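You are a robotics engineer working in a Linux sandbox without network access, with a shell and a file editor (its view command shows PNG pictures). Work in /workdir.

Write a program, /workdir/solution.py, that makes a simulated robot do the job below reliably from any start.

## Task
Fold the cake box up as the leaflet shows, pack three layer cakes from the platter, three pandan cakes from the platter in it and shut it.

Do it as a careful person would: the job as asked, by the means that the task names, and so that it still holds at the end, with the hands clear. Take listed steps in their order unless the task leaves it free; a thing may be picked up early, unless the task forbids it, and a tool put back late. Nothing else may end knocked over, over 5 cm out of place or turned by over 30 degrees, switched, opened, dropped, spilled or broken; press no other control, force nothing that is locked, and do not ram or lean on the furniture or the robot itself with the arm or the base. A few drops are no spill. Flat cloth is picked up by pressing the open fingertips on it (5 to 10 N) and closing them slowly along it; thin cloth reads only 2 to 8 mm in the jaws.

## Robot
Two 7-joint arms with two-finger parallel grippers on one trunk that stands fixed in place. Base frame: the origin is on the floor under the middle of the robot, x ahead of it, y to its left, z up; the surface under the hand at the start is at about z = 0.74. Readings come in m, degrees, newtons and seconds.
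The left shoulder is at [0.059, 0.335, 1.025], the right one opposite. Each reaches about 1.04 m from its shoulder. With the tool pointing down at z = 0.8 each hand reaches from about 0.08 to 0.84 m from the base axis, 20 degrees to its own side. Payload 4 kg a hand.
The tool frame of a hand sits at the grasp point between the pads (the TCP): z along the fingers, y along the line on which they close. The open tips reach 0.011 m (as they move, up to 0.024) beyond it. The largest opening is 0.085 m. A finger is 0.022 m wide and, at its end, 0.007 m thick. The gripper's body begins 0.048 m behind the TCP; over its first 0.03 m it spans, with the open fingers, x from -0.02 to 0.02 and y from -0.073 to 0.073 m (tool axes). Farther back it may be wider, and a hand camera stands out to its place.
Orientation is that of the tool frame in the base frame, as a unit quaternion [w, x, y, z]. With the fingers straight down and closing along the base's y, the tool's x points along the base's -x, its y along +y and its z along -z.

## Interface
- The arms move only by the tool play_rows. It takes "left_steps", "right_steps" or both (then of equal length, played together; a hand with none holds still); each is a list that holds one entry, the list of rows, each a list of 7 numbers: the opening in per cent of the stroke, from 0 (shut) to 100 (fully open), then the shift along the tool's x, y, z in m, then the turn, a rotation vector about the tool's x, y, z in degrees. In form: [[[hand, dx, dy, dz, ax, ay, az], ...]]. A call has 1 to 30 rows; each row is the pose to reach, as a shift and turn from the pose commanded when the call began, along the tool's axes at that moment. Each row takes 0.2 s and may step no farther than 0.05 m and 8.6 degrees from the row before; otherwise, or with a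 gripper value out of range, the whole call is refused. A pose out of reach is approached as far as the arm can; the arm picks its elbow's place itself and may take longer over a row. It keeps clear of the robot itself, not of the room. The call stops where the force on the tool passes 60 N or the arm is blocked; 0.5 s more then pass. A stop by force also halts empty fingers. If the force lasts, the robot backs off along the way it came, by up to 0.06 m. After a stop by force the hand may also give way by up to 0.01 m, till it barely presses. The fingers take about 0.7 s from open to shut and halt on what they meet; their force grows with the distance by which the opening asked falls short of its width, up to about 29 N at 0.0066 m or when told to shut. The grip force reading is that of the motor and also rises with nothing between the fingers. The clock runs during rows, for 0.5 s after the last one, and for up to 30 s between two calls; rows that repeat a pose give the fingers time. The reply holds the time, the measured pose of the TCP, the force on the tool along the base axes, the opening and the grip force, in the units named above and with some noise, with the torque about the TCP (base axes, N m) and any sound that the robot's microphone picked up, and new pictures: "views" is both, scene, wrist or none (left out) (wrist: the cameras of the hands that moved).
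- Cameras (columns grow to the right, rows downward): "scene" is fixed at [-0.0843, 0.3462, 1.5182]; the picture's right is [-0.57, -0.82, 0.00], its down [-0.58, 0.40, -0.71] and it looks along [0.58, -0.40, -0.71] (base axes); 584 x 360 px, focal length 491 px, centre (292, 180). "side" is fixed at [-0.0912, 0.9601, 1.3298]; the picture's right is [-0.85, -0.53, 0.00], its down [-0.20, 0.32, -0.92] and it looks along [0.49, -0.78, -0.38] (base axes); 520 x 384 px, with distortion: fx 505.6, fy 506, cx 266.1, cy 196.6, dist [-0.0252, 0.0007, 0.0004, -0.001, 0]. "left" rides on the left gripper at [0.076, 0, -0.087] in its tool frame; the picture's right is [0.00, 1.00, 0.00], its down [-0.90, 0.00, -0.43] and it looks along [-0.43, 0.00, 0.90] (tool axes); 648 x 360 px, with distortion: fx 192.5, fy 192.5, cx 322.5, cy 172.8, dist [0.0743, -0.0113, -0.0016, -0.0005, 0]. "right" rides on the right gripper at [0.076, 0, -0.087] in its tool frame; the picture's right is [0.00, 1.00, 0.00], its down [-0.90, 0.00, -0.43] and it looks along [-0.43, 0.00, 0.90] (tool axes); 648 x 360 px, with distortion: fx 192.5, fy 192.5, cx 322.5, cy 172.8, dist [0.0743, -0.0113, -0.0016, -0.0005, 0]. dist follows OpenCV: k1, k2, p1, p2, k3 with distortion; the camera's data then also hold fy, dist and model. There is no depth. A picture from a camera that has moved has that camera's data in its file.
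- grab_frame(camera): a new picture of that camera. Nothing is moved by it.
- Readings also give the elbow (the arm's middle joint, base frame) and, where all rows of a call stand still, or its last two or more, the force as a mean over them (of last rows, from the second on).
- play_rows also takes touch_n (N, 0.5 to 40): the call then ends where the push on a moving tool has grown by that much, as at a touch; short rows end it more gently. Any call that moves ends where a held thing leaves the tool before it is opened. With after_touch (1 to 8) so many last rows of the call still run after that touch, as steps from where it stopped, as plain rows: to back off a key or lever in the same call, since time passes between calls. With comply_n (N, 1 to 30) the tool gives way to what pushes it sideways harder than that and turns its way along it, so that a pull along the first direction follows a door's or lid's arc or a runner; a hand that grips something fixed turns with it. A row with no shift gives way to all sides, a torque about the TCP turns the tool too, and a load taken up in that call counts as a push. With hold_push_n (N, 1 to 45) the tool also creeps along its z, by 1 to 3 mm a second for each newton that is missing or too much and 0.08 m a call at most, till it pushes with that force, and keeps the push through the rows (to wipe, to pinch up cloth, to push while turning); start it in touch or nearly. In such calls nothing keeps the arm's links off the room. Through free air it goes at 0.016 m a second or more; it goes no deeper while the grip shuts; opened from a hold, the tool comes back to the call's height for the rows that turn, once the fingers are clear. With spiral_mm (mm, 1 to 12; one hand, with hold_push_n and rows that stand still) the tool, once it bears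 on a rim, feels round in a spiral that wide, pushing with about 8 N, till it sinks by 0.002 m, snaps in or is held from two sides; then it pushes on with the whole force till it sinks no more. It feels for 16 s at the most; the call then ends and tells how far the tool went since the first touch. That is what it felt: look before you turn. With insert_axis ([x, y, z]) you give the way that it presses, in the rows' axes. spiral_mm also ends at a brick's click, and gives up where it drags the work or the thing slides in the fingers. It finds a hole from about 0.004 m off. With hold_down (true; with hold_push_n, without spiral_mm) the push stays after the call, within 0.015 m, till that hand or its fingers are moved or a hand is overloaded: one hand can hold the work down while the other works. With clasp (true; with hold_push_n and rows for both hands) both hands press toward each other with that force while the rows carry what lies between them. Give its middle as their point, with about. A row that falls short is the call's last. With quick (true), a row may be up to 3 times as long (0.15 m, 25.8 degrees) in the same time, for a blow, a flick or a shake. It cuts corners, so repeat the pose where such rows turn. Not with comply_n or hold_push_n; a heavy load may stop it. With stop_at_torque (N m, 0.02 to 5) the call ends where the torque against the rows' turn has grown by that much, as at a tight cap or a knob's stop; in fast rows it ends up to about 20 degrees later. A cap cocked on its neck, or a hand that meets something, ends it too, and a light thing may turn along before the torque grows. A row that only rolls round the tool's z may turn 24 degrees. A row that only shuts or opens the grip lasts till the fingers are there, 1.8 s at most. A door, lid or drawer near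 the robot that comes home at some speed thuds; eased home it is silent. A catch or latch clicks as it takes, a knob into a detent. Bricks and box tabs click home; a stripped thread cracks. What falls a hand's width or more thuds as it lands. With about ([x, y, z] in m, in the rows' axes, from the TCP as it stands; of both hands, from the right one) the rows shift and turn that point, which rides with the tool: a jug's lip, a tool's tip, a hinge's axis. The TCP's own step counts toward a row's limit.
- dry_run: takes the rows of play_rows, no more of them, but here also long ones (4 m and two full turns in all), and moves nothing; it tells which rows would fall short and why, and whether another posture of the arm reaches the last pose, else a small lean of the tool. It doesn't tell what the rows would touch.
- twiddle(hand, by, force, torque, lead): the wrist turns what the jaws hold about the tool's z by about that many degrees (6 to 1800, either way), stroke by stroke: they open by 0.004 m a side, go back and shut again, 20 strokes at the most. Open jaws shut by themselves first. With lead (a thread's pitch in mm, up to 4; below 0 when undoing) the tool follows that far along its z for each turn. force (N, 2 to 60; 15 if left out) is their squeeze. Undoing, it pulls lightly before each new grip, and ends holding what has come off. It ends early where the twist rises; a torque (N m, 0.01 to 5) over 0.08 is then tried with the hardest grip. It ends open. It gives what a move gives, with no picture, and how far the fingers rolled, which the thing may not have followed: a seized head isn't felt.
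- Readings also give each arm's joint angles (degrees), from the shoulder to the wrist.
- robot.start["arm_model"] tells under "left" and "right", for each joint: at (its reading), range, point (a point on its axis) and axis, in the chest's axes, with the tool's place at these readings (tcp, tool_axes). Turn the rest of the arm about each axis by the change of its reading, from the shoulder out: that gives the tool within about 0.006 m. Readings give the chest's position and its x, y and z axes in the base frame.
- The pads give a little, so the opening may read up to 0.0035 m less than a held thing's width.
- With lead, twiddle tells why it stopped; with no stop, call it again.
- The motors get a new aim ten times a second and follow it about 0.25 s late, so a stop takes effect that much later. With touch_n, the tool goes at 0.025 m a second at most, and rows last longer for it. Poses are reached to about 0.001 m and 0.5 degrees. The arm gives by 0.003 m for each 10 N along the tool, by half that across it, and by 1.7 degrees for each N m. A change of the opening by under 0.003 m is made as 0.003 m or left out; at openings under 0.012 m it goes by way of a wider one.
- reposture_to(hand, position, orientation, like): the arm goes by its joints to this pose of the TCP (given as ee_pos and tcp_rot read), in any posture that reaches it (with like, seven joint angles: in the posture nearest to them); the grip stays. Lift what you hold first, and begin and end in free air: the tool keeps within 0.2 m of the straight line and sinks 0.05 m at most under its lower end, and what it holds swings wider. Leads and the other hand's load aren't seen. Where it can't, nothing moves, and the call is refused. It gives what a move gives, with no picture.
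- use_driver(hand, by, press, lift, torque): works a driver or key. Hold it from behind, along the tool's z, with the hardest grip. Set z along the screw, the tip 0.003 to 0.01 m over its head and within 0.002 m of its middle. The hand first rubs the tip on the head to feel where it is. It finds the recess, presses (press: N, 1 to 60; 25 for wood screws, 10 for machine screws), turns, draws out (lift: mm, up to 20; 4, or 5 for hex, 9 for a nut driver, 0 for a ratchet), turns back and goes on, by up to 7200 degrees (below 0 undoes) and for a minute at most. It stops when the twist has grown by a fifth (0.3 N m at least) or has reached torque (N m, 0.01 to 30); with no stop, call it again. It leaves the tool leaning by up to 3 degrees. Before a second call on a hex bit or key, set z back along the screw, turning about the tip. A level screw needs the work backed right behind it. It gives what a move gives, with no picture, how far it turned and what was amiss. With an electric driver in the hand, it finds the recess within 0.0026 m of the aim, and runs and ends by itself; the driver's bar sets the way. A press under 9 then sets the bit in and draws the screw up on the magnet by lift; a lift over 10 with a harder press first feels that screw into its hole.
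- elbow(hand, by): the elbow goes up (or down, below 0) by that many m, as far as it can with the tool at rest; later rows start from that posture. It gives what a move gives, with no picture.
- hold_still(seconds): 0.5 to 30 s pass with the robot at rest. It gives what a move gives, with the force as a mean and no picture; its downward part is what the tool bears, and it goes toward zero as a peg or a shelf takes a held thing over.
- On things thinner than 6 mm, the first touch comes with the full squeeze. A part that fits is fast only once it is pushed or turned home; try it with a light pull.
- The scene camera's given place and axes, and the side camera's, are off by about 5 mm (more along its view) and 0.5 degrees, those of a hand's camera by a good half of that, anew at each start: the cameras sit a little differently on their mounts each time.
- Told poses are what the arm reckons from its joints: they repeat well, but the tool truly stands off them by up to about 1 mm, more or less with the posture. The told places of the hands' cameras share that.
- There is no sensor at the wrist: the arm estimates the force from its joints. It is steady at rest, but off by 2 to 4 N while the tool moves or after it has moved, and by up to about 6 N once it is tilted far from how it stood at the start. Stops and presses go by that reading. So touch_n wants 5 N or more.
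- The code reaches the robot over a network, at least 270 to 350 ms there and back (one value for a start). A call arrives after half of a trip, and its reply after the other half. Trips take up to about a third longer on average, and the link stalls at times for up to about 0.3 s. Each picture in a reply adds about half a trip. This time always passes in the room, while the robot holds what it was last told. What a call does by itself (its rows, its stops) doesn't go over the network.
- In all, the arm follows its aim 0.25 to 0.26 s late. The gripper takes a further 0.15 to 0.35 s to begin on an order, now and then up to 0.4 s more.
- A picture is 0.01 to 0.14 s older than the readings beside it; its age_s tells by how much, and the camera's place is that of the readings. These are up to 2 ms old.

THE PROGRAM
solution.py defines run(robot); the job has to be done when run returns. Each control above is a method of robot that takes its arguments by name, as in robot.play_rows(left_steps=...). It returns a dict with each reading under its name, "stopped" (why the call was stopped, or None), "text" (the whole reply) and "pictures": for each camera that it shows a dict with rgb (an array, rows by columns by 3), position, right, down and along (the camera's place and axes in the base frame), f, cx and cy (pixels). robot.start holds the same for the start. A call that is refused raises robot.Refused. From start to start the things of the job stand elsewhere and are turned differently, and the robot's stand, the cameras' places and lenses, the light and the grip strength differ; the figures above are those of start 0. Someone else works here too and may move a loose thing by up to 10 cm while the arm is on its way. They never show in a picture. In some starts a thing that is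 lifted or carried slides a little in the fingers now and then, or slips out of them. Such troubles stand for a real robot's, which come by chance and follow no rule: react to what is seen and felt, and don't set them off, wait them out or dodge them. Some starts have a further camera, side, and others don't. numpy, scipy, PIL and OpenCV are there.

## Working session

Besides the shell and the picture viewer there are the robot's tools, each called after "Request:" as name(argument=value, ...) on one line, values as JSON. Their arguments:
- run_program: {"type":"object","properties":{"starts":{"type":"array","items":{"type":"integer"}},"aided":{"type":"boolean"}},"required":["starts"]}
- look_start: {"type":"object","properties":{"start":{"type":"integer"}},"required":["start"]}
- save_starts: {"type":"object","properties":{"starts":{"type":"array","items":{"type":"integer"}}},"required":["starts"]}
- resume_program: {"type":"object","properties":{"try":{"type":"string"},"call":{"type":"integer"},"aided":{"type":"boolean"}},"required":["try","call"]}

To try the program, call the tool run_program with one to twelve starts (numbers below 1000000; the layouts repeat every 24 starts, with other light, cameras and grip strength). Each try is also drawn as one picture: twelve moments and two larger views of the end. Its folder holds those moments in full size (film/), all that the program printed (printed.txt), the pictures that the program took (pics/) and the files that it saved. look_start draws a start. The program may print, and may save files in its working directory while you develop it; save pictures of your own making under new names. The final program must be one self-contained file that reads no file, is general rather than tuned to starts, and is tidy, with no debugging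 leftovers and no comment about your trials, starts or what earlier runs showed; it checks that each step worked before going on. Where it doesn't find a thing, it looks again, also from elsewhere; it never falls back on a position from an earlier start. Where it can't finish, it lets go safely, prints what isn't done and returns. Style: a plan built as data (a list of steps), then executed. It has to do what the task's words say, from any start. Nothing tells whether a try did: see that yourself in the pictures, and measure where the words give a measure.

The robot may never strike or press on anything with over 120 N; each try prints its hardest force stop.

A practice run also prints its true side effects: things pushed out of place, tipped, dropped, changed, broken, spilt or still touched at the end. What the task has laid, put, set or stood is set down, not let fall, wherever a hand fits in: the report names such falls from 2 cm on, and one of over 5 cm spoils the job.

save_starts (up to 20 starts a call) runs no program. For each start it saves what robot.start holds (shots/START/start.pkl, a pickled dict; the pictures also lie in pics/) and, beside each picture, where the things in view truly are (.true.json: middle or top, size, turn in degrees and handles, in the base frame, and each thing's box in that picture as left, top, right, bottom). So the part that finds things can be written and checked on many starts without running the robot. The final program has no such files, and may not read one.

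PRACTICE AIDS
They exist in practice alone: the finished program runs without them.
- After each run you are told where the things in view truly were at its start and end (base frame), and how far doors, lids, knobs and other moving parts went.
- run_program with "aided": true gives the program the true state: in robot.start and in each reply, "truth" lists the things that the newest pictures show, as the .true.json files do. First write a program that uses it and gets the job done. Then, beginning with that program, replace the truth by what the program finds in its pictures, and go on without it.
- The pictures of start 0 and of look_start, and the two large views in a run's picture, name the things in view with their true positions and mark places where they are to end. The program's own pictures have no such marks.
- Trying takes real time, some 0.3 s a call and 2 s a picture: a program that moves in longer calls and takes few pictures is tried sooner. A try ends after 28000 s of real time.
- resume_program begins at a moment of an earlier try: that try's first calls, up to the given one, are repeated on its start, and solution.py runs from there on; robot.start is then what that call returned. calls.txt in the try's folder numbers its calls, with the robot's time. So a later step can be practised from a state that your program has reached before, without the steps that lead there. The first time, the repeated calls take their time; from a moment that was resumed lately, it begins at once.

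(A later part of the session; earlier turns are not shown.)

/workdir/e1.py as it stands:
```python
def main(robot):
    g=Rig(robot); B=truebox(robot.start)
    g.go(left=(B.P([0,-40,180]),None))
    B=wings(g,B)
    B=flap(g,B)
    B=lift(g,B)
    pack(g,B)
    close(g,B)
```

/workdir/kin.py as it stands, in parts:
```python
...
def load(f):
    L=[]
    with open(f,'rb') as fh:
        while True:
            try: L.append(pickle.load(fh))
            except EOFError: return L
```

```bash
cd /workdir; ls; wc -l lib1.py st.py e1.py; cat lib1.py
```

```text
e1.py
e_sq.py
fit.py
geo.py
kin.py
lib0.py
lib1.py
mock.py
pics
rect.py
runs
shots
solution.py
st.py
st_038.py
st_043.py
start0
v
  167 lib1.py
  200 st.py
    8 e1.py
  375 total
import numpy as np, cv2, json, pickle, time, re
from scipy.spatial.transform import Rotation as Rot, Slerp
np.set_printoptions(precision=4,suppress=True,linewidth=200)

def quat_R(q): return Rot.from_quat([q[1],q[2],q[3],q[0]]).as_matrix()
def R_quat(R):
    q=Rot.from_matrix(R).as_quat(); return [float(q[3]),float(q[0]),float(q[1]),float(q[2])]
def unit(v): v=np.asarray(v,float); return v/np.linalg.norm(v)
def axes(z,x=None,y=None):
    z=unit(z)
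    if x is not None:
        x=np.asarray(x,float); x=unit(x-z*(x@z)); y=np.cross(z,x)
    else:
        y=np.asarray(y,float); y=unit(y-z*(y@z)); x=np.cross(y,z)
    return np.stack([x,y,z],1)
def rot(axis,deg): return Rot.from_rotvec(unit(axis)*np.radians(deg)).as_matrix()

class Abort(Exception): pass
DOWN=np.diag([1.,-1,-1]); MID={'left':-90,'right':60}
def split(h,R):
    z=-R[:,2]; ax=np.cross([0,0,1],z); n=np.linalg.norm(ax)
    sw=ax/n*np.degrees(np.arctan2(n,z[2])) if n>1e-9 else np.zeros(3)
    x=Rot.from_rotvec(-sw,degrees=True).apply(R[:,0]); psi=np.degrees(np.arctan2(x[1],x[0]))
    return np.array([sw[0],sw[1],(psi-MID[h]+180)%360-180+MID[h]])
def join(a): return Rot.from_rotvec([a[0],a[1],0],degrees=True).as_matrix()@rot([0,0,1],a[2])@DOWN
MODEL={'left': {'at': [-5.81, 19.54, -24.33, 84.35, 8.13, 77.94, 160.97], 'range': [[-175.0, 175.0], [-126.0, 126.0], [-175.0, 175.0], [2.0, 145.0], [-175.0, 175.0], [-117.0, 117.0], [-175.0, 175.0]], 'point': [[0.06, 0.33, -0.1284], [0.0595, 0.3353, 0.0], [0.1288, 0.3488, 0.1983], [0.197, 0.3499, 0.3974], [0.3878, 0.2776, 0.3544], [0.4856, 0.2437, 0.3321], [0.4853, 0.2437, 0.1646]], 'axis': [[0.0, 0.0, -1.0], [-0.1012, 0.9949, 0.0], [0.3328, 0.0339, 0.9424], [0.2941, 0.9458, -0.1378], [0.9244, -0.3181, -0.2106], [0.3255, 0.9455, 0.0004], [-0.0014, 0.001, -1.0]], 'slides': [False, False, False, False, False, False, False], 'tcp': [0.4851, 0.2438, 0.0226], 'tool_axes': [[-1.0, -0.0006, 0.0014], [-0.0006, 1.0, 0.001], [-0.0014, 0.001, -1.0]]}, 'right': {'at': [-1.26, 19.53, -39.86, 81.61, 12.49, 83.22, 141.71], 'range': [[-175.0, 175.0], [-126.0, 126.0], [-175.0, 175.0], [2.0, 145.0], [-175.0, 175.0], [-117.0, 117.0], [-175.0, 175.0]], 'point': [[0.06, -0.33, -0.1284], [0.0599, -0.3354, 0.0], [0.1301, -0.3433, 0.1983], [0.1966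, -0.3399, 0.3979], [0.3551, -0.2063, 0.375], [0.4374, -0.1408, 0.3627], [0.4376, -0.1405, 0.1953]], 'axis': [[0.0, 0.0, 1.0], [0.022, 0.9998, 0.0], [-0.3342, 0.0074, -0.9425], [-0.587, 0.7807, 0.2143], [-0.7783, -0.6171, 0.1163], [-0.6213, 0.7836, -0.0005], [-0.0017, -0.0006, 1.0]], 'slides': [False, False, False, False, False, False, False], 'tcp': [0.4378, -0.1404, 0.0532], 'tool_axes': [[-1.0, -0.0021, -0.0017], [-0.0021, 1.0, 0.0006], [0.0017, 0.0006, -1.0]]}}
STIFF=np.array([940.]*4+[350.]*3)
class Kin:
    def __init__(s,start,h):
        m=start.get('arm_model',MODEL)[h]; o=np.array([0,0,1.025])
        s.at=np.array(m['at'],float); s.pt=o+np.array(m['point']); s.ax=np.array(m['axis']); s.tcp=o+np.array(m['tcp'])
    def jac(s,q):
        R=np.eye(3); t=np.zeros(3); P=[];W=[]
        for a,p,d in zip(s.ax,s.pt,np.radians(np.asarray(q)-s.at)):
            P.append(R@p+t); W.append(R@a)
            Q=Rot.from_rotvec(a*d).as_matrix(); t=t+R@(p-Q@p); R=R@Q
        return np.vstack([np.cross(W,R@s.tcp+t-np.array(P)).T,np.array(W).T])
def balls(p,R,g):
    w=g*0.425; t=tipz(g)*1000
    S=[(0,k*(w+5),t-d,11) for k in(1,-1) for d in(9,27)]+[(0,k*(w+18),t-48,17) for k in(1,-1)]+[(0,k*(50+w*0.2),-62,17) for k in(1,-1)]
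    S+=[(0,0,-85,38),(0,0,-125,42),(0,0,-170,47),(0,0,-220,47),(0,0,-270,50),(0,0,-310,60),(-46,0,-88,24),(78,0,-95,27)]
    S=np.array(S)/1000; return p+S[:,:3]@R.T,S[:,3]
def gap(a,b):
    A,ra=balls(*a); Bq,rb=balls(*b); return (np.linalg.norm(A[:,None]-Bq[None],axis=2)-ra[:,None]-rb[None]).min()
class Rig:
    def __init__(s,robot):
        s.r=robot; s.last=robot.start; s.p={}; s.R={}; s.g={}; s.K={}
        for h in('left','right'):
            s.K[h]=Kin(robot.start,h)
            s.sync(h); s.g[h]=float(np.clip(s.last[h+'_width']/0.085*100,0,100))
    def sync(s,h):
        s.p[h]=np.array(s.last[h+'_ee_pos'],float); s.R[h]=quat_R(s.last[h+'_tcp_rot'])
    def command(s,h,w):
        p=s.p[h] if w[0] is None else np.asarray(w[0],float); R=s.R[h] if w[1] is None else w[1]
        g=s.g[h] if len(w)<3 or w[2] is None else w[2]
        if len(w)>3 and w[3] is not None:
            J=s.K[h].jac(s.last[h+'_joint angles']); f=np.asarray(w[3],float)
            d=J@(J.T@np.r_[f,np.cross(R[:,2]*0.02,f)]/STIFF)
            p=p+d[:3]+R[:,2]*(R[:,2]@f)*0.0003; R=Rot.from_rotvec(d[3:]).as_matrix()@R
        return p,R,g
    def rows(s,h,poses):
        return [[float(g)]+[float(v) for v in s.R[h].T@(p-s.p[h])]+[float(v) for v in np.degrees(Rot.from_matrix(s.R[h].T@R).as_rotvec())] for p,R,g in poses]
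    def go(s,step=0.045,turn=8.0,left=None,right=None,**kw):
        W={h:[s.command(h,w) for w in (way if isinstance(way,list) else [way])] for h,way in(('left',left),('right',right)) if way is not None}
        return s.play(W,step,turn,kw)
    def play(s,W,step,turn,kw):
        m=max(len(v) for v in W.values()); P={h:[] for h in W}; at={h:(s.p[h],s.R[h],s.g[h]) for h in W}
        for k in range(m):
            to={h:W[h][min(k,len(W[h])-1)] for h in W}; ab={h:(split(h,at[h][1]),split(h,to[h][1])) for h in W}
            n=max(1,int(np.ceil(max(max(np.linalg.norm(to[h][0]-at[h][0])/step,(np.linalg.norm((ab[h][1]-ab[h][0])[:2])+abs(ab[h][1]-ab[h][0])[2])/turn) for h in W)-1e-6)))
            for h in W:
                for i in range(1,n+1): P[h].append((at[h][0]+(to[h][0]-at[h][0])*i/n,join(ab[h][0]+(ab[h][1]-ab[h][0])*i/n),to[h][2]))
            at=to
        n=len(P[next(iter(P))]); i=0
        G=[gap(*[P[h][k] if h in P else (s.p[h],s.R[h],s.g[h]) for h in('left','right')]) for k in range(n)]
        if min(G)<0.003: print('gap %.0f row %d/%d'%(min(G)*1000,np.argmin(G),n))
        if min(G)<-0.004: raise Abort('hands would touch')
        while i<n:
            k=min(30,n-i)
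            while max(np.degrees(Rot.from_matrix(s.R[h].T@q[1]).magnitude()) for h in P for q in P[h][i:i+k])>150: k-=1
            a=dict(kw)
            if i+k<n: a.pop('views',None)
            s.last=s.r.play_rows(**{h+'_steps':[s.rows(h,P[h][i:i+k])] for h in P},**a)
            for h in P: s.p[h],s.R[h],s.g[h]=P[h][i+k-1]
            pickle.dump(dict(cmd={h:(s.p[h],s.R[h]) for h in s.p},r={k:v for k,v in s.last.items() if k!='pictures'}),open('log.pkl','ab'))
            why=s.last['stopped']
            if why:
                row=re.search(r'row (\d+)',why); row=i+(int(row.group(1))-1 if row else k-1)
                rest={h:P[h][row:] if h in P else [(s.p[h],s.R[h],s.g[h])] for h in s.p}
                for h in s.p: s.sync(h)
                if 'left the tool' in why: return s.play(rest,step,turn,kw)
                print('STOP',why[:120])
                if 'touch' in why: return s.last
                raise Abort('stopped')
            i+=k
        for h in P:
            e=np.array(s.last[h+'_ee_pos'])-s.p[h]
            ea=np.degrees(Rot.from_matrix(s.R[h].T@quat_R(s.last[h+'_tcp_rot'])).magnitude())
            if np.linalg.norm(e)>0.035 or ea>6: raise Abort(f"OFF {h} {e} {ea} {s.last[h+'_joint angles']}")
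        return s.last
    def snap(s,cam,name):
        r=s.r.grab_frame(camera=cam); p=r['pictures'][cam]
        cv2.imwrite(name+'.png',p['rgb'][:,:,::-1]); pickle.dump(p,open(name+'.pkl','wb'))
        return r
def UP(ax=0,ay=0): return unit([np.tan(np.radians(ax)),np.tan(np.radians(ay)),1])
def hand(B,pt,up,cam,g=0,off=(0,0,0),push=None):
    R=B.R@axes(-np.asarray(up,float),x=(*cam,0)[:3])
    return (B.P(pt)-R@(np.array([0,0,tipz(g)])+np.asarray(off)/1000),R,g,None if push is None else B.R@np.asarray(push,float))
def FF(g,B):
    return ' '.join(h[0]+str(np.round(np.array(g.last[h+'_wrist_force'])@B.R).astype(int)).replace(' ',',').replace(',,',',').replace('[,','[') for h in('left','right'))
def say(tag,g,B,*K):
    b=tr(g.last).get('box'); 
    print(tag,ang(g.last,*K),'' if b is None else '(%.0f %.0f %.0f %.0f t%d)'%(*B.inv(b[:3]),(b[3]-B.yaw+180)%360-180,b[4]),FF(g,B))
CAMP=np.array([0.076,0,-0.087]); CAMA=np.array([-0.432,0,0.902])
def cam_pose(pos,look,up):
    """tool pose that puts the camera at pos looking along look, picture up along up"""
    a=unit(look); d=-np.asarray(up,float); d=unit(d-a*(d@a)); r=np.cross(d,a)
    C=np.stack([r,d,a],1)
    Ct=np.stack([[0,1,0],[-0.902,0,-0.432],CAMA],1)
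    R=C@Ct.T; u,_,v=np.linalg.svd(R); R=u@v
    return np.asarray(pos)-R@CAMP,R

def tipz(g):
    y=g/100*0.0425-0.0049
    return 0.011+np.sqrt(0.05715**2-y*y)-0.0430-0.0006*(1-g/100)
class Box:
    def __init__(s,x,y,yaw,z=0.74):
        s.o=np.array([x,y,z]); s.R=rot([0,0,1],yaw); s.yaw=yaw
    def P(s,v): return s.o+s.R@(np.asarray(v,float)/1000)
    def inv(s,p): return (np.asarray(p)-s.o)@s.R*1000
    def pose(s,tip,z,cam,g=0,off=(0,0,0)):
        R=s.R@axes(z,x=cam)
        return (s.P(tip)-R@(np.array([0,0,tipz(g)])+np.asarray(off)/1000),R,g)
def lean(dirxy,deg):
    """tool z for a hand whose body leans toward dirxy"""
    d=unit([dirxy[0],dirxy[1],0]); a=np.radians(deg)
    return -d*np.sin(a)+np.array([0,0,-np.cos(a)])
SHORT={'front wall':'FW','right front ear':'RFE','left front ear':'LFE','wall top':'TOP','right side':'RS','left side':'LS','inner wall':'IW','back wall':'BW','left back ear':'LBE','right back ear':'RBE','lid':'LID','left lid wing':'LW','right lid wing':'RW','lid flap':'FL'}
def tr(r):
    o={}
    for t in r.get('truth') or []:
        n=t['name']
        if n=='cake box': o['box']=(*t['centre'],t['yaw'],t['tilt'])
        elif 'now' in t: o[SHORT[n[9:]]]=round(t['now'])
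    return o
def show(tag,r):
    print(tag,'t%.0f'%r['clock'] if 'clock' in r else '',' '.join(f'{k}={v}' for k,v in sorted(tr(r).items())),*(['FL',np.round(r['left_wrist_force']).astype(int),'FR',np.round(r['right_wrist_force']).astype(int)] if 'left_wrist_force' in r else []))
def truebox(r):
    T={t['name']:t for t in r['truth']}; b=T['cake box']
    return Box(b['centre'][0],b['centre'][1],b['yaw'])
def brief(tag,r,*keys):
    t=tr(r); T={SHORT[x['name'][9:]]:x['now'] for x in r.get('truth') or [] if 'now' in x}
    print(tag,' '.join(f'{k}={T.get(k)}' for k in keys),t.get('box'),*(['FL',np.round(r['left_wrist_force']).astype(int),'FR',np.round(r['right_wrist_force']).astype(int)] if 'left_wrist_force' in r else []))
def run(robot):
    try: main(robot)
    except Abort as e: print('ABORT',e)
def dev(g,B):
    r=g.last; o=[]
    for h in('left','right'):
        e=(np.array(r[h+'_ee_pos'])-g.p[h])@B.R*1000; F=np.array(r[h+'_wrist_force'])@B.R
        o.append('%5.1f %4.1f F%3.0f %3.0f'%(e[0],e[2],F[0],F[2]))
    return ' | '.join(o)
def ang(r,*K):
    T={SHORT[x['name'][9:]]:x['now'] for x in r.get('truth') or [] if 'now' in x}
    return ' '.join(f'{k}={T.get(k)}' for k in K)

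def snd(r): return [l for l in r['text'].split('\n') if 'sound' in l or 'click' in l or 'heard' in l]
```

```bash
cd /workdir; cat st.py; echo ------; cat e1.py
```

```text
cos=lambda d: np.cos(np.radians(d)); sin=lambda d: np.sin(np.radians(d))
def both(L): return dict(left=[w['left'] for w in L],right=[w['right'] for w in L])
def enter(g,B,**T):
    def park(h,R,gg,z=160):
        y=-210 if h=='left' else 210
        return (B.P([0,y,z+25]),R,gg)
    g.go(**{h:[(np.r_[g.p[h][:2],max(g.p[h][2],0.74+0.11)],None),park(h,g.R[h],None),park(h,T[h][1],T[h][2]),T[h]] for h in T})
def drag(g,B,T):
    H=lambda B,z,f=0: dict(left=hand(B,[0,-90,z],UP(0,-15),[-1,0],push=(0,0,-f)),right=hand(B,[0,70,z],UP(0,15),[-1,0],push=(0,0,-f)))
    g.go(**H(B,120)); g.go(**H(B,12)); g.go(**H(B,5,10),step=0.004)
    g.go(**H(T,5,10),step=0.01,turn=3)
    g.go(**H(T,20)); r=g.go(**H(T,120),views='both'); say('drag',g,T)
    return truebox(r)
def sides(g,B):
    K=('RS','LS')
    def W(x,z,f=0,ov=0): return dict(left=hand(B,[x,0,z],UP(-ov,0),[1,0],70,(-11,0,0),(-f,0,0)),right=hand(B,[-x,0,z],UP(ov,0),[-1,0],70,(-11,0,0),(f,0,0)))
    A=lambda th,f,low=0: W(91.5+49*cos(th)-f*0.08,49*sin(th)-low,f)
    enter(g,B,**W(155,90)); g.go(**W(155,10)); g.go(**both([W(155,-0.5),W(140,-0.5),A(0,24,0.5)]),step=0.004); say('clamp',g,B,*K)
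    for th,f in ((12,24),(24,22),(35,18)): g.go(**A(th,f,0.5),step=0.003); say(f'th{th}',g,B,*K)
    g.go(**both([A(25,3),W(150,12),W(150,0)]),step=0.005); say('rel',g,B,*K)
    g.go(**both([W(139,0),A(25,12,12),A(35,10,13),A(50,6,14)]),step=0.004); say('50',g,B,*K)
    C=lambda th,rad=39: W(91.5+rad*cos(th)+1.5*sin(th),1.5+rad*sin(th)-1.5*cos(th),4,-max(0,th-90)/5)
    for ths in ((70,90),(105,120),(135,150),(162,)): g.go(**both([C(t) for t in ths]),step=0.006); say(f'th{ths[-1]}',g,B,*K)
    g.go(**both([C(120),C(100),W(115,45),W(125,120)]),step=0.012,views='both'); say('rel',g,B,*K,'RFE','LFE','RBE','LBE')
    return truebox(g.last)

def HOLD(B,h,z,f=0):
    e=1 if h=='right' else -1
    return hand(B,[0,e*23,z],UP(0,e*25),[0,1],70,push=(0,0,-f))
def hold(g,B,h,f=20,**other):
    enter(g,B,**{h:HOLD(B,h,110)},**other); g.go(**{h:HOLD(B,h,15)}); g.go(**{h:HOLD(B,h,7.4,f)},step=0.004); say('hold',g,B)
def unhold(g,B,h):
    g.go(**{h:HOLD(B,h,12)},step=0.006); g.go(**{h:HOLD(B,h,120)},views='both'); say('free',g,B,'RFE','LFE','RBE','LBE','RS','LS','FW','TOP','IW')
    return truebox(g.last)
def ears(g,B,end):
    h,o=('left','right') if end<0 else ('right','left')
    up=UP(0,end*15)
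    def F(sx,x,y,z,w): return hand(B,[sx*(x+w/2),end*y,z],up,[0,-end],w/0.85)
    hold(g,B,o,**{h:F(1,100,115,110,55)})
    for sx in (1,-1):
        name=('R' if sx>0 else 'L')+('F' if end<0 else 'B')+'E'; K=(name,name[0]+'S')
        def E(ph):
            n=np.array([cos(ph),sin(ph)]); c=np.array([94-36*sin(ph),73+36*cos(ph)])+n*(1.5+6*abs(n[0])+10*abs(n[1]))
            return F(sx,c[0]+6,c[1]-4,20,55)
        g.go(**{h:[F(sx,145,105,85,55),F(sx,145,105,20,55)]})
        g.go(**{h:[E(a) for a in (0,20,40,60,80,100,120,135)]},step=0.008); say(f'ph135',g,B,*K)
        g.go(**{h:[F(sx,70,38,20,35)]*2+[F(sx,75,36,20,22)]*2+[F(sx,80,36,20,13)]*3},step=0.008); say(f'sq',g,B,*K)
        g.go(**{h:[F(sx,72,36,20,24)]*2+[F(sx,60,36,20,36)]*2+[F(sx,44,36,20,50)]*3+[F(sx,44,40,45,50),F(sx,50,50,85,55)]},step=0.012); say('rel',g,B,*K)
def touch(B,c,n,up,cam,f=0):
    """shut fingers whose foremost corner along n lies at c (y and z; x is the middle of the tips)"""
    R=axes(-np.asarray(up,float),x=(*cam,0)[:3]); n=np.asarray(n,float)
    V=np.array([(a*u,b*v,w) for u,v,w in((11,7,0),(8,13.5,-5.5)) for a in(1,-1) for b in(1,-1)])@R.T
    v=V[np.argmax(V@n)]*(np.abs(n)>1e-6)
    return hand(B,np.asarray(c)-v,up,cam,0,push=n*f)
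def front(g,B):
    K=('FW','TOP','IW','RS','LS')
    def F(y,z,w=60,f=(0,0)): return hand(B,[40,y,z],UP(12,0),[1,0],w/0.85,off=(0,w/2,0),push=(0,*f))
    P=lambda y,z,f=0,ly=0: hand(B,[0,y,z],UP(0,-ly),[0,1],45,(11,0,0),(0,f,0))
    Q=lambda th,f,d=0,low=0.5: P(-76.5-(101.5-d)*cos(th),(101.5-d)*sin(th)-low,f)
    Hd=lambda f: (*HOLD(B,'right',7.4)[:3],B.R@np.array([0,-f,-35]))
    enter(g,B,left=P(-190,90)); g.go(left=P(-190,10),right=Hd(0),step=0.02); g.go(left=[P(-190,-0.5),P(-179,-0.5),Q(0,11)],right=[Hd(0),Hd(0),Hd(6)],step=0.004,views='both'); say('clamp',g,B,*K)
    g.go(left=[Q(th,10,d) for th,d in ((8,1),(16,4),(22,8))],step=0.004); say(f'22',g,B,*K)
    g.go(left=[Q(14,2,3),P(-190,15),P(-195,60)],right=[Hd(0)],step=0.008); say('rel',g,B,*K)
    G=lambda y,z,f=0,x=10: hand(B,[x,y,z],UP(4,0),[1,0],0,push=(0,f,0))
    g.go(left=[G(-200,60)]); g.go(left=G(-200,15)); g.go(left=G(-200,2),step=0.005)
    A=lambda th,d,f: G(-76.5-(101.5-d)*cos(th)-13.5,(101.5-d)*sin(th)-(14 if th<20 else 18),f)
    for L in (((9,1,8),(18,4,7)),((30,6,6),(42,7,5)),((55,7,4),(66,7,4))): g.go(left=[A(*a) for a in L],step=0.006); say(f'A{L[-1][0]}',g,B,*K)
    def wall(ph,io,s):
        d=lambda a: np.array([-cos(a),sin(a)]); n=np.array([sin(io),cos(io)])
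        return np.array([-76.5,1.5])+49*d(ph)+7*d(ph+min(90,(io-ph)*0.45))+s*d(io)-1.5*n,(0,*n)
    def T(ph,io,s,f,x=40,lx=12):
        c,n=wall(ph,io,s); return touch(B,(x,*c),n,UP(lx,-5),[1,0],f)
    def U(ph,io,s,f,lift=0):
        c,n=wall(ph,io,s); return touch(B,(-60,c[0],c[1]+lift),n,UP(-18,10),[0,1],f)
    K+=('RFE','LFE')
    for a in ((55,112,24,4,20,6),(72,130,21,5,30,9),(85,150,19,7),(85,170,19,9),(85,190,20,10),(86,205,21,10)):
        g.go(left=[T(*a)],step=0.005); say(f'T{a[:2]}',g,B,*K)
    g.go(right=[HOLD(B,'right',15),HOLD(B,'right',75),U(87,205,30,0,30)],step=0.02,views='both'); say('off',g,B,*K)
    g.go(right=[U(87,205,30,0,5),U(88,215,29,8)],step=0.005); say('over',g,B,*K)
    g.go(right=[U(88,222,29,8),U(88,230,29,8)],left=[T(86,205,21,0),F(-50,75,0)],step=0.006); say('230',g,B,*K)
    g.go(left=[F(-86,75,66)]*4); g.go(left=[F(-86,24,66),F(-80,24,66)],step=0.01); say('straddle',g,B,*K)
    g.go(left=[F(-79,24,w) for w in range(62,18,-4)]+[F(-78.5,24,18)]*2); say('w18',g,B,*K)
    r=g.go(left=[F(-76,24,10)]*2+[F(-73.5,24,0)]*4,right=[U(88,230,29,0,6),U(88,205,35,0,40)],step=0.01,views='both'); say('w0',g,B,*K); print(snd(r),r['left_width'])
    r=g.go(left=[F(-73.5,24,0,(0,-8))]*3,step=0.005); say('down',g,B,*K)
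    E=lambda x,z,f=0: hand(B,[x,73,z],UP(0,10),[0,1],0,push=(0,0,-f))
    g.go(right=[E(0,80)],step=0.03)
    for sx in (1,-1):
        g.go(right=[E(sx*42,70),E(sx*42,55)],step=0.02)
        g.go(right=[E(sx*42,47),E(sx*39,43,10),E(sx*35.5,38.5,20),E(sx*35.5,38.5,20)],step=0.004,views='both'); say('ear',g,B,*K,'RBE','LBE')
        g.go(right=[E(sx*38,50),E(sx*38,70)],step=0.01)
    Z=lambda z,f=0: hand(B,[-60,-71,z],UP(-18,3),[0,1],0,push=(0,0,-f))
    g.go(right=[E(-50,90),Z(90),Z(65)],step=0.02,views='both'); say('up',g,B,*K,'RBE','LBE')
    for f in (10,20,30,40):
        r=g.go(left=[F(-73.5,22,0,(0,-20))],right=[Z(56,f)]*3,step=0.005); say(f'down{f}',g,B,*K); print(snd(r),r['left_width'])
    g.snap('right','a'); g.snap('left','b')
    g.go(left=[F(-73.5,24,0)]*2+[F(-93,24,40)]*4,right=[Z(54,20)],step=0.005); say('open',g,B,*K); print(snd(g.last))
    g.go(left=[F(-93,100,40)],right=Z(130),views='both'); say('up',g,B,*K)

def PIN(B,z,w,f=None): return hand(B,[0,-73,z],UP(0,0),[1,0],w/0.85,push=f)
def pinch(g,B):
    g.go(left=[PIN(B,110,50)]); g.go(left=[PIN(B,20,50)],step=0.02); g.go(left=[PIN(B,20,0)]*4); print('pinch',g.last['left_width'])
def unpinch(g,B):
    g.go(left=[PIN(B,20,45)]*4); g.go(left=[PIN(B,120,45)],views='both'); say('unpinch',g,B)
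    return truebox(g.last)
def corner(B,c,n,up,cam,push=None):
    """shut fingers whose tip corner foremost along n lies at c"""
    R=axes(-np.asarray(up,float),x=(*cam,0)[:3])
    V=np.array([(a*11,b*7,0) for a in(1,-1) for b in(1,-1)])@R.T
    return hand(B,np.asarray(c)-V[np.argmax(V@np.asarray(n,float))],up,cam,0,push=push)
def PRESS(B,at,z,f=(0,0),dn=0): return corner(B,[*at,z],(0,0,-1),UP(0,-28),[0,1],(*f,-dn))
def edge(g,B,name,hinge,out,L,cam,w,at,top):
    K=(name,); out=np.array(out,float); sg=-np.sign(out@cam)
    def W(r,z,f=0,dn=0,ov=0): return hand(B,[*(hinge+out*r),z],UP(*(out*ov)),cam,w,(11*sg,0,0),(*(-out*f),-dn))
    A=lambda th,f,low: W(L*cos(th)-f*0.05,L*sin(th)-low,f)
    H=lambda f: PRESS(B,at,3,out*f,35)
    rad=L-10
    C=lambda th,dn=0: W(rad*cos(th)+1.5*sin(th),1.5+rad*sin(th)-1.5*cos(th),6*sin(th),dn,np.clip((th-90)/3,0,12)*(th<145))
    g.go(left=PRESS(B,(at[0],at[1]-110),120)); g.go(right=[(np.r_[g.p['right'][:2],max(g.p['right'][2],0.86)],None),W(L+16,100)]); g.go(left=PRESS(B,at,100),views='both')
    g.go(left=PRESS(B,at,12),right=W(L+16,10)); g.go(left=[H(0)],right=W(L+16,-1),step=0.004)
    g.go(right=[W(L,-1),A(0,18,1)],left=[H(0),H(9)],step=0.004); say('clamp',g,B,*K)
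    g.go(right=[A(11,18,1),A(21,17,1)],step=0.003); say('21',g,B,*K)
    g.go(right=[A(15,6,1),W(L+12,10),W(L+12,-1)],left=[H(0)],step=0.005); say('rel',g,B,*K)
    g.go(right=[W(L,-1),A(8,15,6),A(25,15,6)],left=[H(0),H(7)],step=0.004); say('25',g,B,*K)
    g.go(right=[A(40,11,7),A(55,8,8)],left=H(4),step=0.004); say('55',g,B,*K)
    g.go(right=[A(75,6,9),C(90)],left=H(2),step=0.006); say('90',g,B,*K)
    g.go(right=[C(t) for t in (105,118,min(top,135))],step=0.006); say('135',g,B,*K)
    if top>135:
        g.go(left=[PRESS(B,at,10),PRESS(B,(at[0],at[1]-30),70),PRESS(B,(at[0],at[1]-80),110)],step=0.02)
        g.go(right=[C(150),C(162)]+[C(172,14)]*8,step=0.005); say('flat',g,B,*K)
    g.go(right=[C(t) for t in (150,120,100) if t<top]+[W(22,L-8)],step=0.012)
    g.go(right=W(25,100),**({} if top>135 else dict(left=[PRESS(B,at,10),PRESS(B,at,110)])),views='both'); say('rel',g,B,*K)
    return truebox(g.last)
def wings(g,B):
    B=edge(g,B,'RW',(87.3,209),(1,0),41.2,(-1,0),45,(-50,205),172)
    return edge(g,B,'LW',(-87.3,209),(-1,0),41.2,(-1,0),45,(50,205),172)
def flap(g,B): return edge(g,B,'FL',(0,268),(0,1),39,(0,1),45,(0,150),130)
def lidpush(B,b,l,lam,s=16,x=-30,f=0,out=0):
    a=b+l; d=np.array([cos(a),sin(a)]); n=np.array([sin(a),-cos(a)])
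    c=np.array([76.5+48.8*cos(b),1.5+48.8*sin(b)])+144.2*d+(1.5+out)*n
    c=c-s*(np.array([sin(lam),cos(lam)]) if a+lam<90 else d)
    return hand(B,[x,*c],UP(0,lam),[0,1],0,(-11,0,0),push=(0,*(-f*n)))
def lift(g,B):
    K=('BW','LID','FL','RW','LW')
    def P(z,w,pitch=0):
        p,R,gg,_=hand(B,[30,-73,z],UP(8,0),[1,0],w/0.85); Q=rot(B.R[:,0],pitch); o=B.P([0,-78,0])
        return (o+Q@(p-o),Q@R,gg)
    g.go(left=[P(110,50)],right=(B.P([-30,340,120]),lidpush(B,11,0,35)[1],0)); g.go(left=[P(20,50)],step=0.02); g.go(left=[P(20,0)]*4); print('pinch',g.last['left_width'])
    p,R,_,_=lidpush(B,11,0,35)
    g.go(left=P(20,0,14),right=(p+B.R@[0,0.04,0],R,0),turn=3,views='both'); say('pitch',g,B,*K)
    g.go(right=(p,R,0),step=0.015); g.go(left=P(20,0),turn=3); say('under',g,B,*K)
    for L in (((20,2,35),(30,4,35),(42,6,35)),((55,8,35),(68,10,28)),((80,12,20),(90,14,14))):
        g.go(right=[lidpush(B,*a,f=1.5) for a in L],step=0.015,views='both'); say(f'b{L[-1][0]}',g,B,*K)
    g.go(right=[lidpush(B,*a) for a in ((75,10,20),(60,8,25),(45,5,25))],step=0.02,views='both'); say('back',g,B,*K)
    g.go(right=(B.P([-30,300,230]),None),left=[P(20,45)]*4); g.go(left=P(130,45),views='both'); say('free',g,B,*K)
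    return truebox(g.last)

def TL(x,y,z,psi,w): return (np.array([x,y,z+tipz(w/0.85)]),axes([0,0,-1],x=(cos(psi),sin(psi),0)),w/0.85)
def pack(g,B):
    g.go(right=(B.P([-30,330,260]),None)); r=g.go(left=TL(0.45,0.17,0.97,-90,50),views='both')
    C={n:[t for t in r['truth'] if t['name']==n] for n in('layer cake','pandan cake')}; print({k:len(v) for k,v in C.items()})
    jobs=[(t,30,w,(t['yaw']+180)%180-180,p,B.yaw) for t,w,p in zip(C['layer cake'],(28.5,27.5,26.5),((-52,5),(0,5),(52,5)))]
    jobs+=[(t,40,w,-180,p,B.yaw+90) for t,w,p in zip(C['pandan cake'],(38.5,37.5,36.5),((-33,47),(33,47),(0,-35)))]
    for t,W,w,psi,p,psi2 in jobs:
        x,y,_=t['centre']; X,Y,_=B.P([*p,0]); z=0.753; f0=0; w=W-4
        for k in range(3):
            r=g.go(left=[TL(x,y,0.83,psi,W+14)]*(k==0)+[TL(x,y,0.785,psi,W+14)],views='wrist')
            u=min((u['centre'] for u in r['truth'] if u['name']==t['name']),key=lambda c:np.hypot(c[0]-x,c[1]-y)); d=np.hypot(u[0]-x,u[1]-y); x,y=u[:2]
            if d<0.002: break
        g.go(left=TL(x,y,z,psi,W+14),step=0.015)
        r=g.go(left=[TL(x,y,z,psi,w)]*3); s=f"{t['name']} ask {w} f0 {f0} got {r['left_width']} {r['left_gripper_force']}"
        r=g.go(left=[TL(x,y,0.83,psi,w)],step=0.02,views='wrist'); s+=f" up {r['left_width']} {r['left_gripper_force']}"
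        g.go(left=[TL(X,Y,0.83,psi2,w)],step=0.035); r=g.go(left=TL(X,Y,z-0.0005,psi2,w),step=0.015); s+=f" down {r['left_width']} {r['left_gripper_force']}"
        g.go(left=[TL(X,Y,z-0.0005,psi2,W+5)]*3); r=g.go(left=TL(X,Y,0.85,psi2,W+5),step=0.02,views='wrist')
        print(s,[np.round(B.inv(u['centre'])) for u in r['truth'] if u['name']==t['name'] and np.linalg.norm(B.inv(u['centre'])[:2]-p)<25])
def lidpt(b,l,u,f=0,d=0):
    a=b+l; n=np.array([sin(a+f),-cos(a+f)])
    return np.array([76.5+48.8*cos(b)+u*cos(a)+d*cos(a+f),1.5+48.8*sin(b)+u*sin(a)+d*sin(a+f)])+1.5*n,n
def close(g,B):
    K=('BW','LID','FL','RW','LW')
    S=lambda y,z,lam=40,f=0: hand(B,[0,y,z],UP(0,-lam),[0,1],70,(11,0,0),(0,f,0))
    def P(b,l,u,lam,back=0):
        c,n=lidpt(b,l,u); return touch(B,(0,c[0]+back,c[1]),(0,*-n),UP(0,lam),[-1,0],1.5)
    def Cc(e,lam,w=70,f=2,fy=0): return hand(B,[0,21,52+55.5*np.tan(np.radians(e))],UP(0,lam),[-1,0],w/0.85,(0,-w/2,0),(0,-fy,-f))
    def F(e,f,d=26,N=6,out=0):
        c,n=lidpt(88,92-e,142.7,f,d); return hand(B,[0,*(c+n*out)],UP(0,-10),[0,1],70,(11,0,0),(0,*(-n*N)))
    p,R,_,_=P(36,0,134,30,25)
    g.go(left=[(B.P([0,-120,150]),None),S(-100,110)],right=(B.P([0,290,220]),R,0)); g.go(left=[S(-100,42),S(-79,42)],right=(p,R,0),step=0.025,views='both'); say('ready',g,B,*K)
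    for L in (((36,0,134,30),(50,4,133,30),(65,9,131,28)),((80,12,126,25),(89,16,118,22)),((90,30,104,20),(90,42,90,20)),((90,54,76,20),(90,65,62,20))):
        r=g.go(right=[P(*a) for a in L],step=0.012,views='both'); say(f'{L[-1][:2]}',g,B,*K)
    g.go(right=[Cc(25,20,w) for w in (0,15,30,45,60,70,70)]); g.go(right=Cc(25,35),left=[S(-100,50),S(-100,95,25),F(25,75,26,0,15)],step=0.02,views='both'); say('C',g,B,*K)
    g.go(left=F(25,75,26,0),step=0.005); say('touch',g,B,*K)
    for e,f in ((24,85),(22,95),(20,104),(16,103),(13,100)):
        g.go(left=F(e,f,26 if e>14 else 24),right=Cc(e,35,f=3,fy=4),step=0.004,views='both'); say(f'e{e}',g,B,*K)
    g.go(left=S(-90,62,10),right=Cc(8,35,f=4),step=0.005,views='both'); say('e8',g,B,*K)
    g.go(right=Cc(1,35,f=6),step=0.004,views='both'); say('e1',g,B,*K)
    g.go(right=[Cc(8,35,f=0),(B.P([0,130,180]),None)],step=0.015,views='both'); say('free',g,B,*K)
    Z=lambda z,f=0: hand(B,[0,-40,z],UP(0,0),[0,1],70,push=(0,0,-f))
    g.go(left=[S(-90,90,10),Z(85)]); g.go(left=[Z(51,3)],step=0.005,views='both'); say('press',g,B,*K)
    g.go(left=[Z(60),Z(130)],step=0.02,views='both'); say('free',g,B,*K)
    g.r.hold_still(seconds=25); g.go(right=cam_pose(B.P([-60,260,170]),B.R@[0.2,-1,-0.7],[0,0,1]),views='both'); say('end',g,B,*K)
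------
def main(robot):
    g=Rig(robot); B=truebox(robot.start)
    g.go(left=(B.P([0,-40,180]),None))
    B=wings(g,B)
    B=flap(g,B)
    B=lift(g,B)
    pack(g,B)
    close(g,B)
```

```bash
cd /workdir; ls v | head -100; ls runs | tail -8; cat shots/0/pics/*scene.true.json | python3 -c "
import json,sys
d=json.load(sys.stdin)
for t in (d if isinstance(d,list) else d.get('things',d)): print(t)
" | cut -c1-330
```

```text
a.png
m0.png
m1.png
037_start0
038_start0
039_start0
040_start0
041_start0
042_start0
043_start0
044_start0
{'name': 'cake box', 'centre': [0.507, -0.184, 0.741], 'size': [0.183, 0.153, 0.003], 'yaw': -159.0, 'tilt': 0, 'foot_top_z': [0.74, 0.743], 'box': [277, 144, 381, 216]}
{'name': 'layer cake', 'centre': [0.502, 0.212, 0.755], 'size': [0.042, 0.03, 0.022], 'yaw': -82.0, 'tilt': 0, 'foot_top_z': [0.744, 0.766], 'box': [158, 242, 183, 269]}
{'name': 'cake box inside', 'top': [0.507, -0.185, 0.743], 'size': [0.156, 0.116], 'yaw': -159.0}
{'name': 'layer cake', 'centre': [0.363, 0.197, 0.755], 'size': [0.042, 0.03, 0.022], 'yaw': -80.0, 'tilt': 0, 'foot_top_z': [0.744, 0.766], 'box': [195, 289, 225, 320]}
{'name': 'layer cake', 'centre': [0.433, 0.204, 0.755], 'size': [0.042, 0.03, 0.022], 'yaw': -89.0, 'tilt': 0, 'foot_top_z': [0.744, 0.766], 'box': [174, 265, 203, 294]}
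{'name': 'pandan cake', 'centre': [0.37, 0.127, 0.755], 'size': [0.04, 0.039, 0.021], 'yaw': -84.0, 'tilt': 0, 'foot_top_z': [0.744, 0.765], 'box': [231, 270, 253, 293]}
{'name': 'pandan cake', 'centre': [0.51, 0.142, 0.755], 'size': [0.04, 0.039, 0.021], 'yaw': 16.0, 'tilt': 0, 'foot_top_z': [0.744, 0.765], 'box': [188, 226, 209, 247]}
{'name': 'pandan cake', 'centre': [0.44, 0.135, 0.755], 'size': [0.04, 0.039, 0.021], 'yaw': -34.0, 'tilt': 0, 'foot_top_z': [0.744, 0.765], 'box': [209, 248, 230, 269]}
{'name': 'platter', 'centre': [0.436, 0.171, 0.746], 'size': [0.15, 0.24, 0.012], 'yaw': -84.0, 'tilt': 0, 'foot_top_z': [0.74, 0.752], 'box': [154, 216, 273, 339]}
{'name': 'cake box front wall', 'centre': [0.47, -0.089, 0.741], 'moves': 'turns', 'axis': [0.93, 0.36, 0.0], 'pivot': [0.479, -0.112, 0.741], 'now': -0.0, 'shut_open': [90.0, 0.0], 'box': [263, 181, 348, 231]}
{'name': 'cake box right front ear', 'centre': [0.362, -0.13, 0.741], 'handles': [[0.357, -0.108, 0.741]], 'moves': 'turns', 'axis': [0.93, 0.36, 0.0], 'pivot': [0.372, -0.158, 0.741], 'now': -0.0, 'shut_open': [90.0, 0.0], 'box': [336, 215, 369, 241]}
{'name': 'cake box wall top', 'centre': [0.46, -0.064, 0.741], 'moves': 'turns', 'axis': [0.93, 0.36, 0.0], 'pivot': [0.461, -0.067, 0.741], 'now': -0.0, 'shut_open': [90.0, 0.0], 'box': [264, 194, 335, 231]}
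{'name': 'cake box right side', 'centre': [0.399, -0.226, 0.741], 'moves': 'turns', 'axis': [-0.36, 0.93, 0.0], 'pivot': [0.422, -0.217, 0.741], 'now': 0.0, 'shut_open': [90.0, 0.0], 'box': [349, 174, 400, 225]}
{'name': 'cake box inner wall', 'centre': [0.45, -0.038, 0.741], 'handles': [[0.444, -0.023, 0.741]], 'moves': 'turns', 'axis': [0.93, 0.36, 0.0], 'pivot': [0.459, -0.06, 0.741], 'now': 0.0, 'shut_open': [90.0, 0.0], 'box': [251, 196, 334, 247]}
{'name': 'cake box left front ear', 'centre': [0.578, -0.046, 0.741], 'handles': [[0.56, -0.029, 0.741]], 'moves': 'turns', 'axis': [0.93, 0.36, 0.0], 'pivot': [0.589, -0.073, 0.741], 'now': -0.0, 'shut_open': [90.0, 0.0], 'box': [249, 172, 276, 196]}
{'name': 'cake box back wall', 'centre': [0.544, -0.278, 0.741], 'moves': 'turns', 'axis': [-0.93, -0.36, 0.0], 'pivot': [0.535, -0.255, 0.741], 'now': -0.0, 'shut_open': [90.0, 0.0], 'box': [313, 133, 390, 173]}
```

View /workdir/start0/pics/000_scene.png

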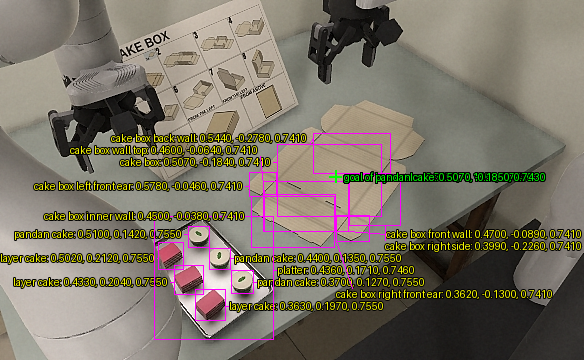

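```bash
cd /workdir; ls runs/022_start0 runs/022_start0/pics | head -60; cat shots/0/pics/*scene.true.json | python3 -c "
import json,sys
d=json.load(sys.stdin)
for t in (d if isinstance(d,list) else d.get('things',d))[16:]: print(t)
" | cut -c1-400
```

```text
runs/022_start0:
calls.txt
f0.pkl
f0.png
f1.pkl
f1.png
f2.pkl
f2.png
f3.pkl
f3.png
f4.pkl
f4.png
f5.pkl
f5.png
film
film.png
log.pkl
pics
printed.txt
solution.py

runs/022_start0/pics:
000_left.json
000_left.png
000_right.json
000_right.png
000_scene.json
000_scene.png
000_side.json
000_side.png
009_left.json
009_left.png
014_left.json
014_left.png
019_left.json
019_left.png
024_left.json
024_left.png
028_left.json
028_left.png
033_left.json
033_left.png
```

```bash
cd /workdir; python3 -c "
import cv2,numpy as np
I=[cv2.imread(f'runs/022_start0/f{i}.png') for i in range(6)]
cv2.imwrite('v/a.png',np.vstack([np.hstack(I[0:2]),np.hstack(I[2:4]),np.hstack(I[4:6])]))"
```

```text
(no output)
```

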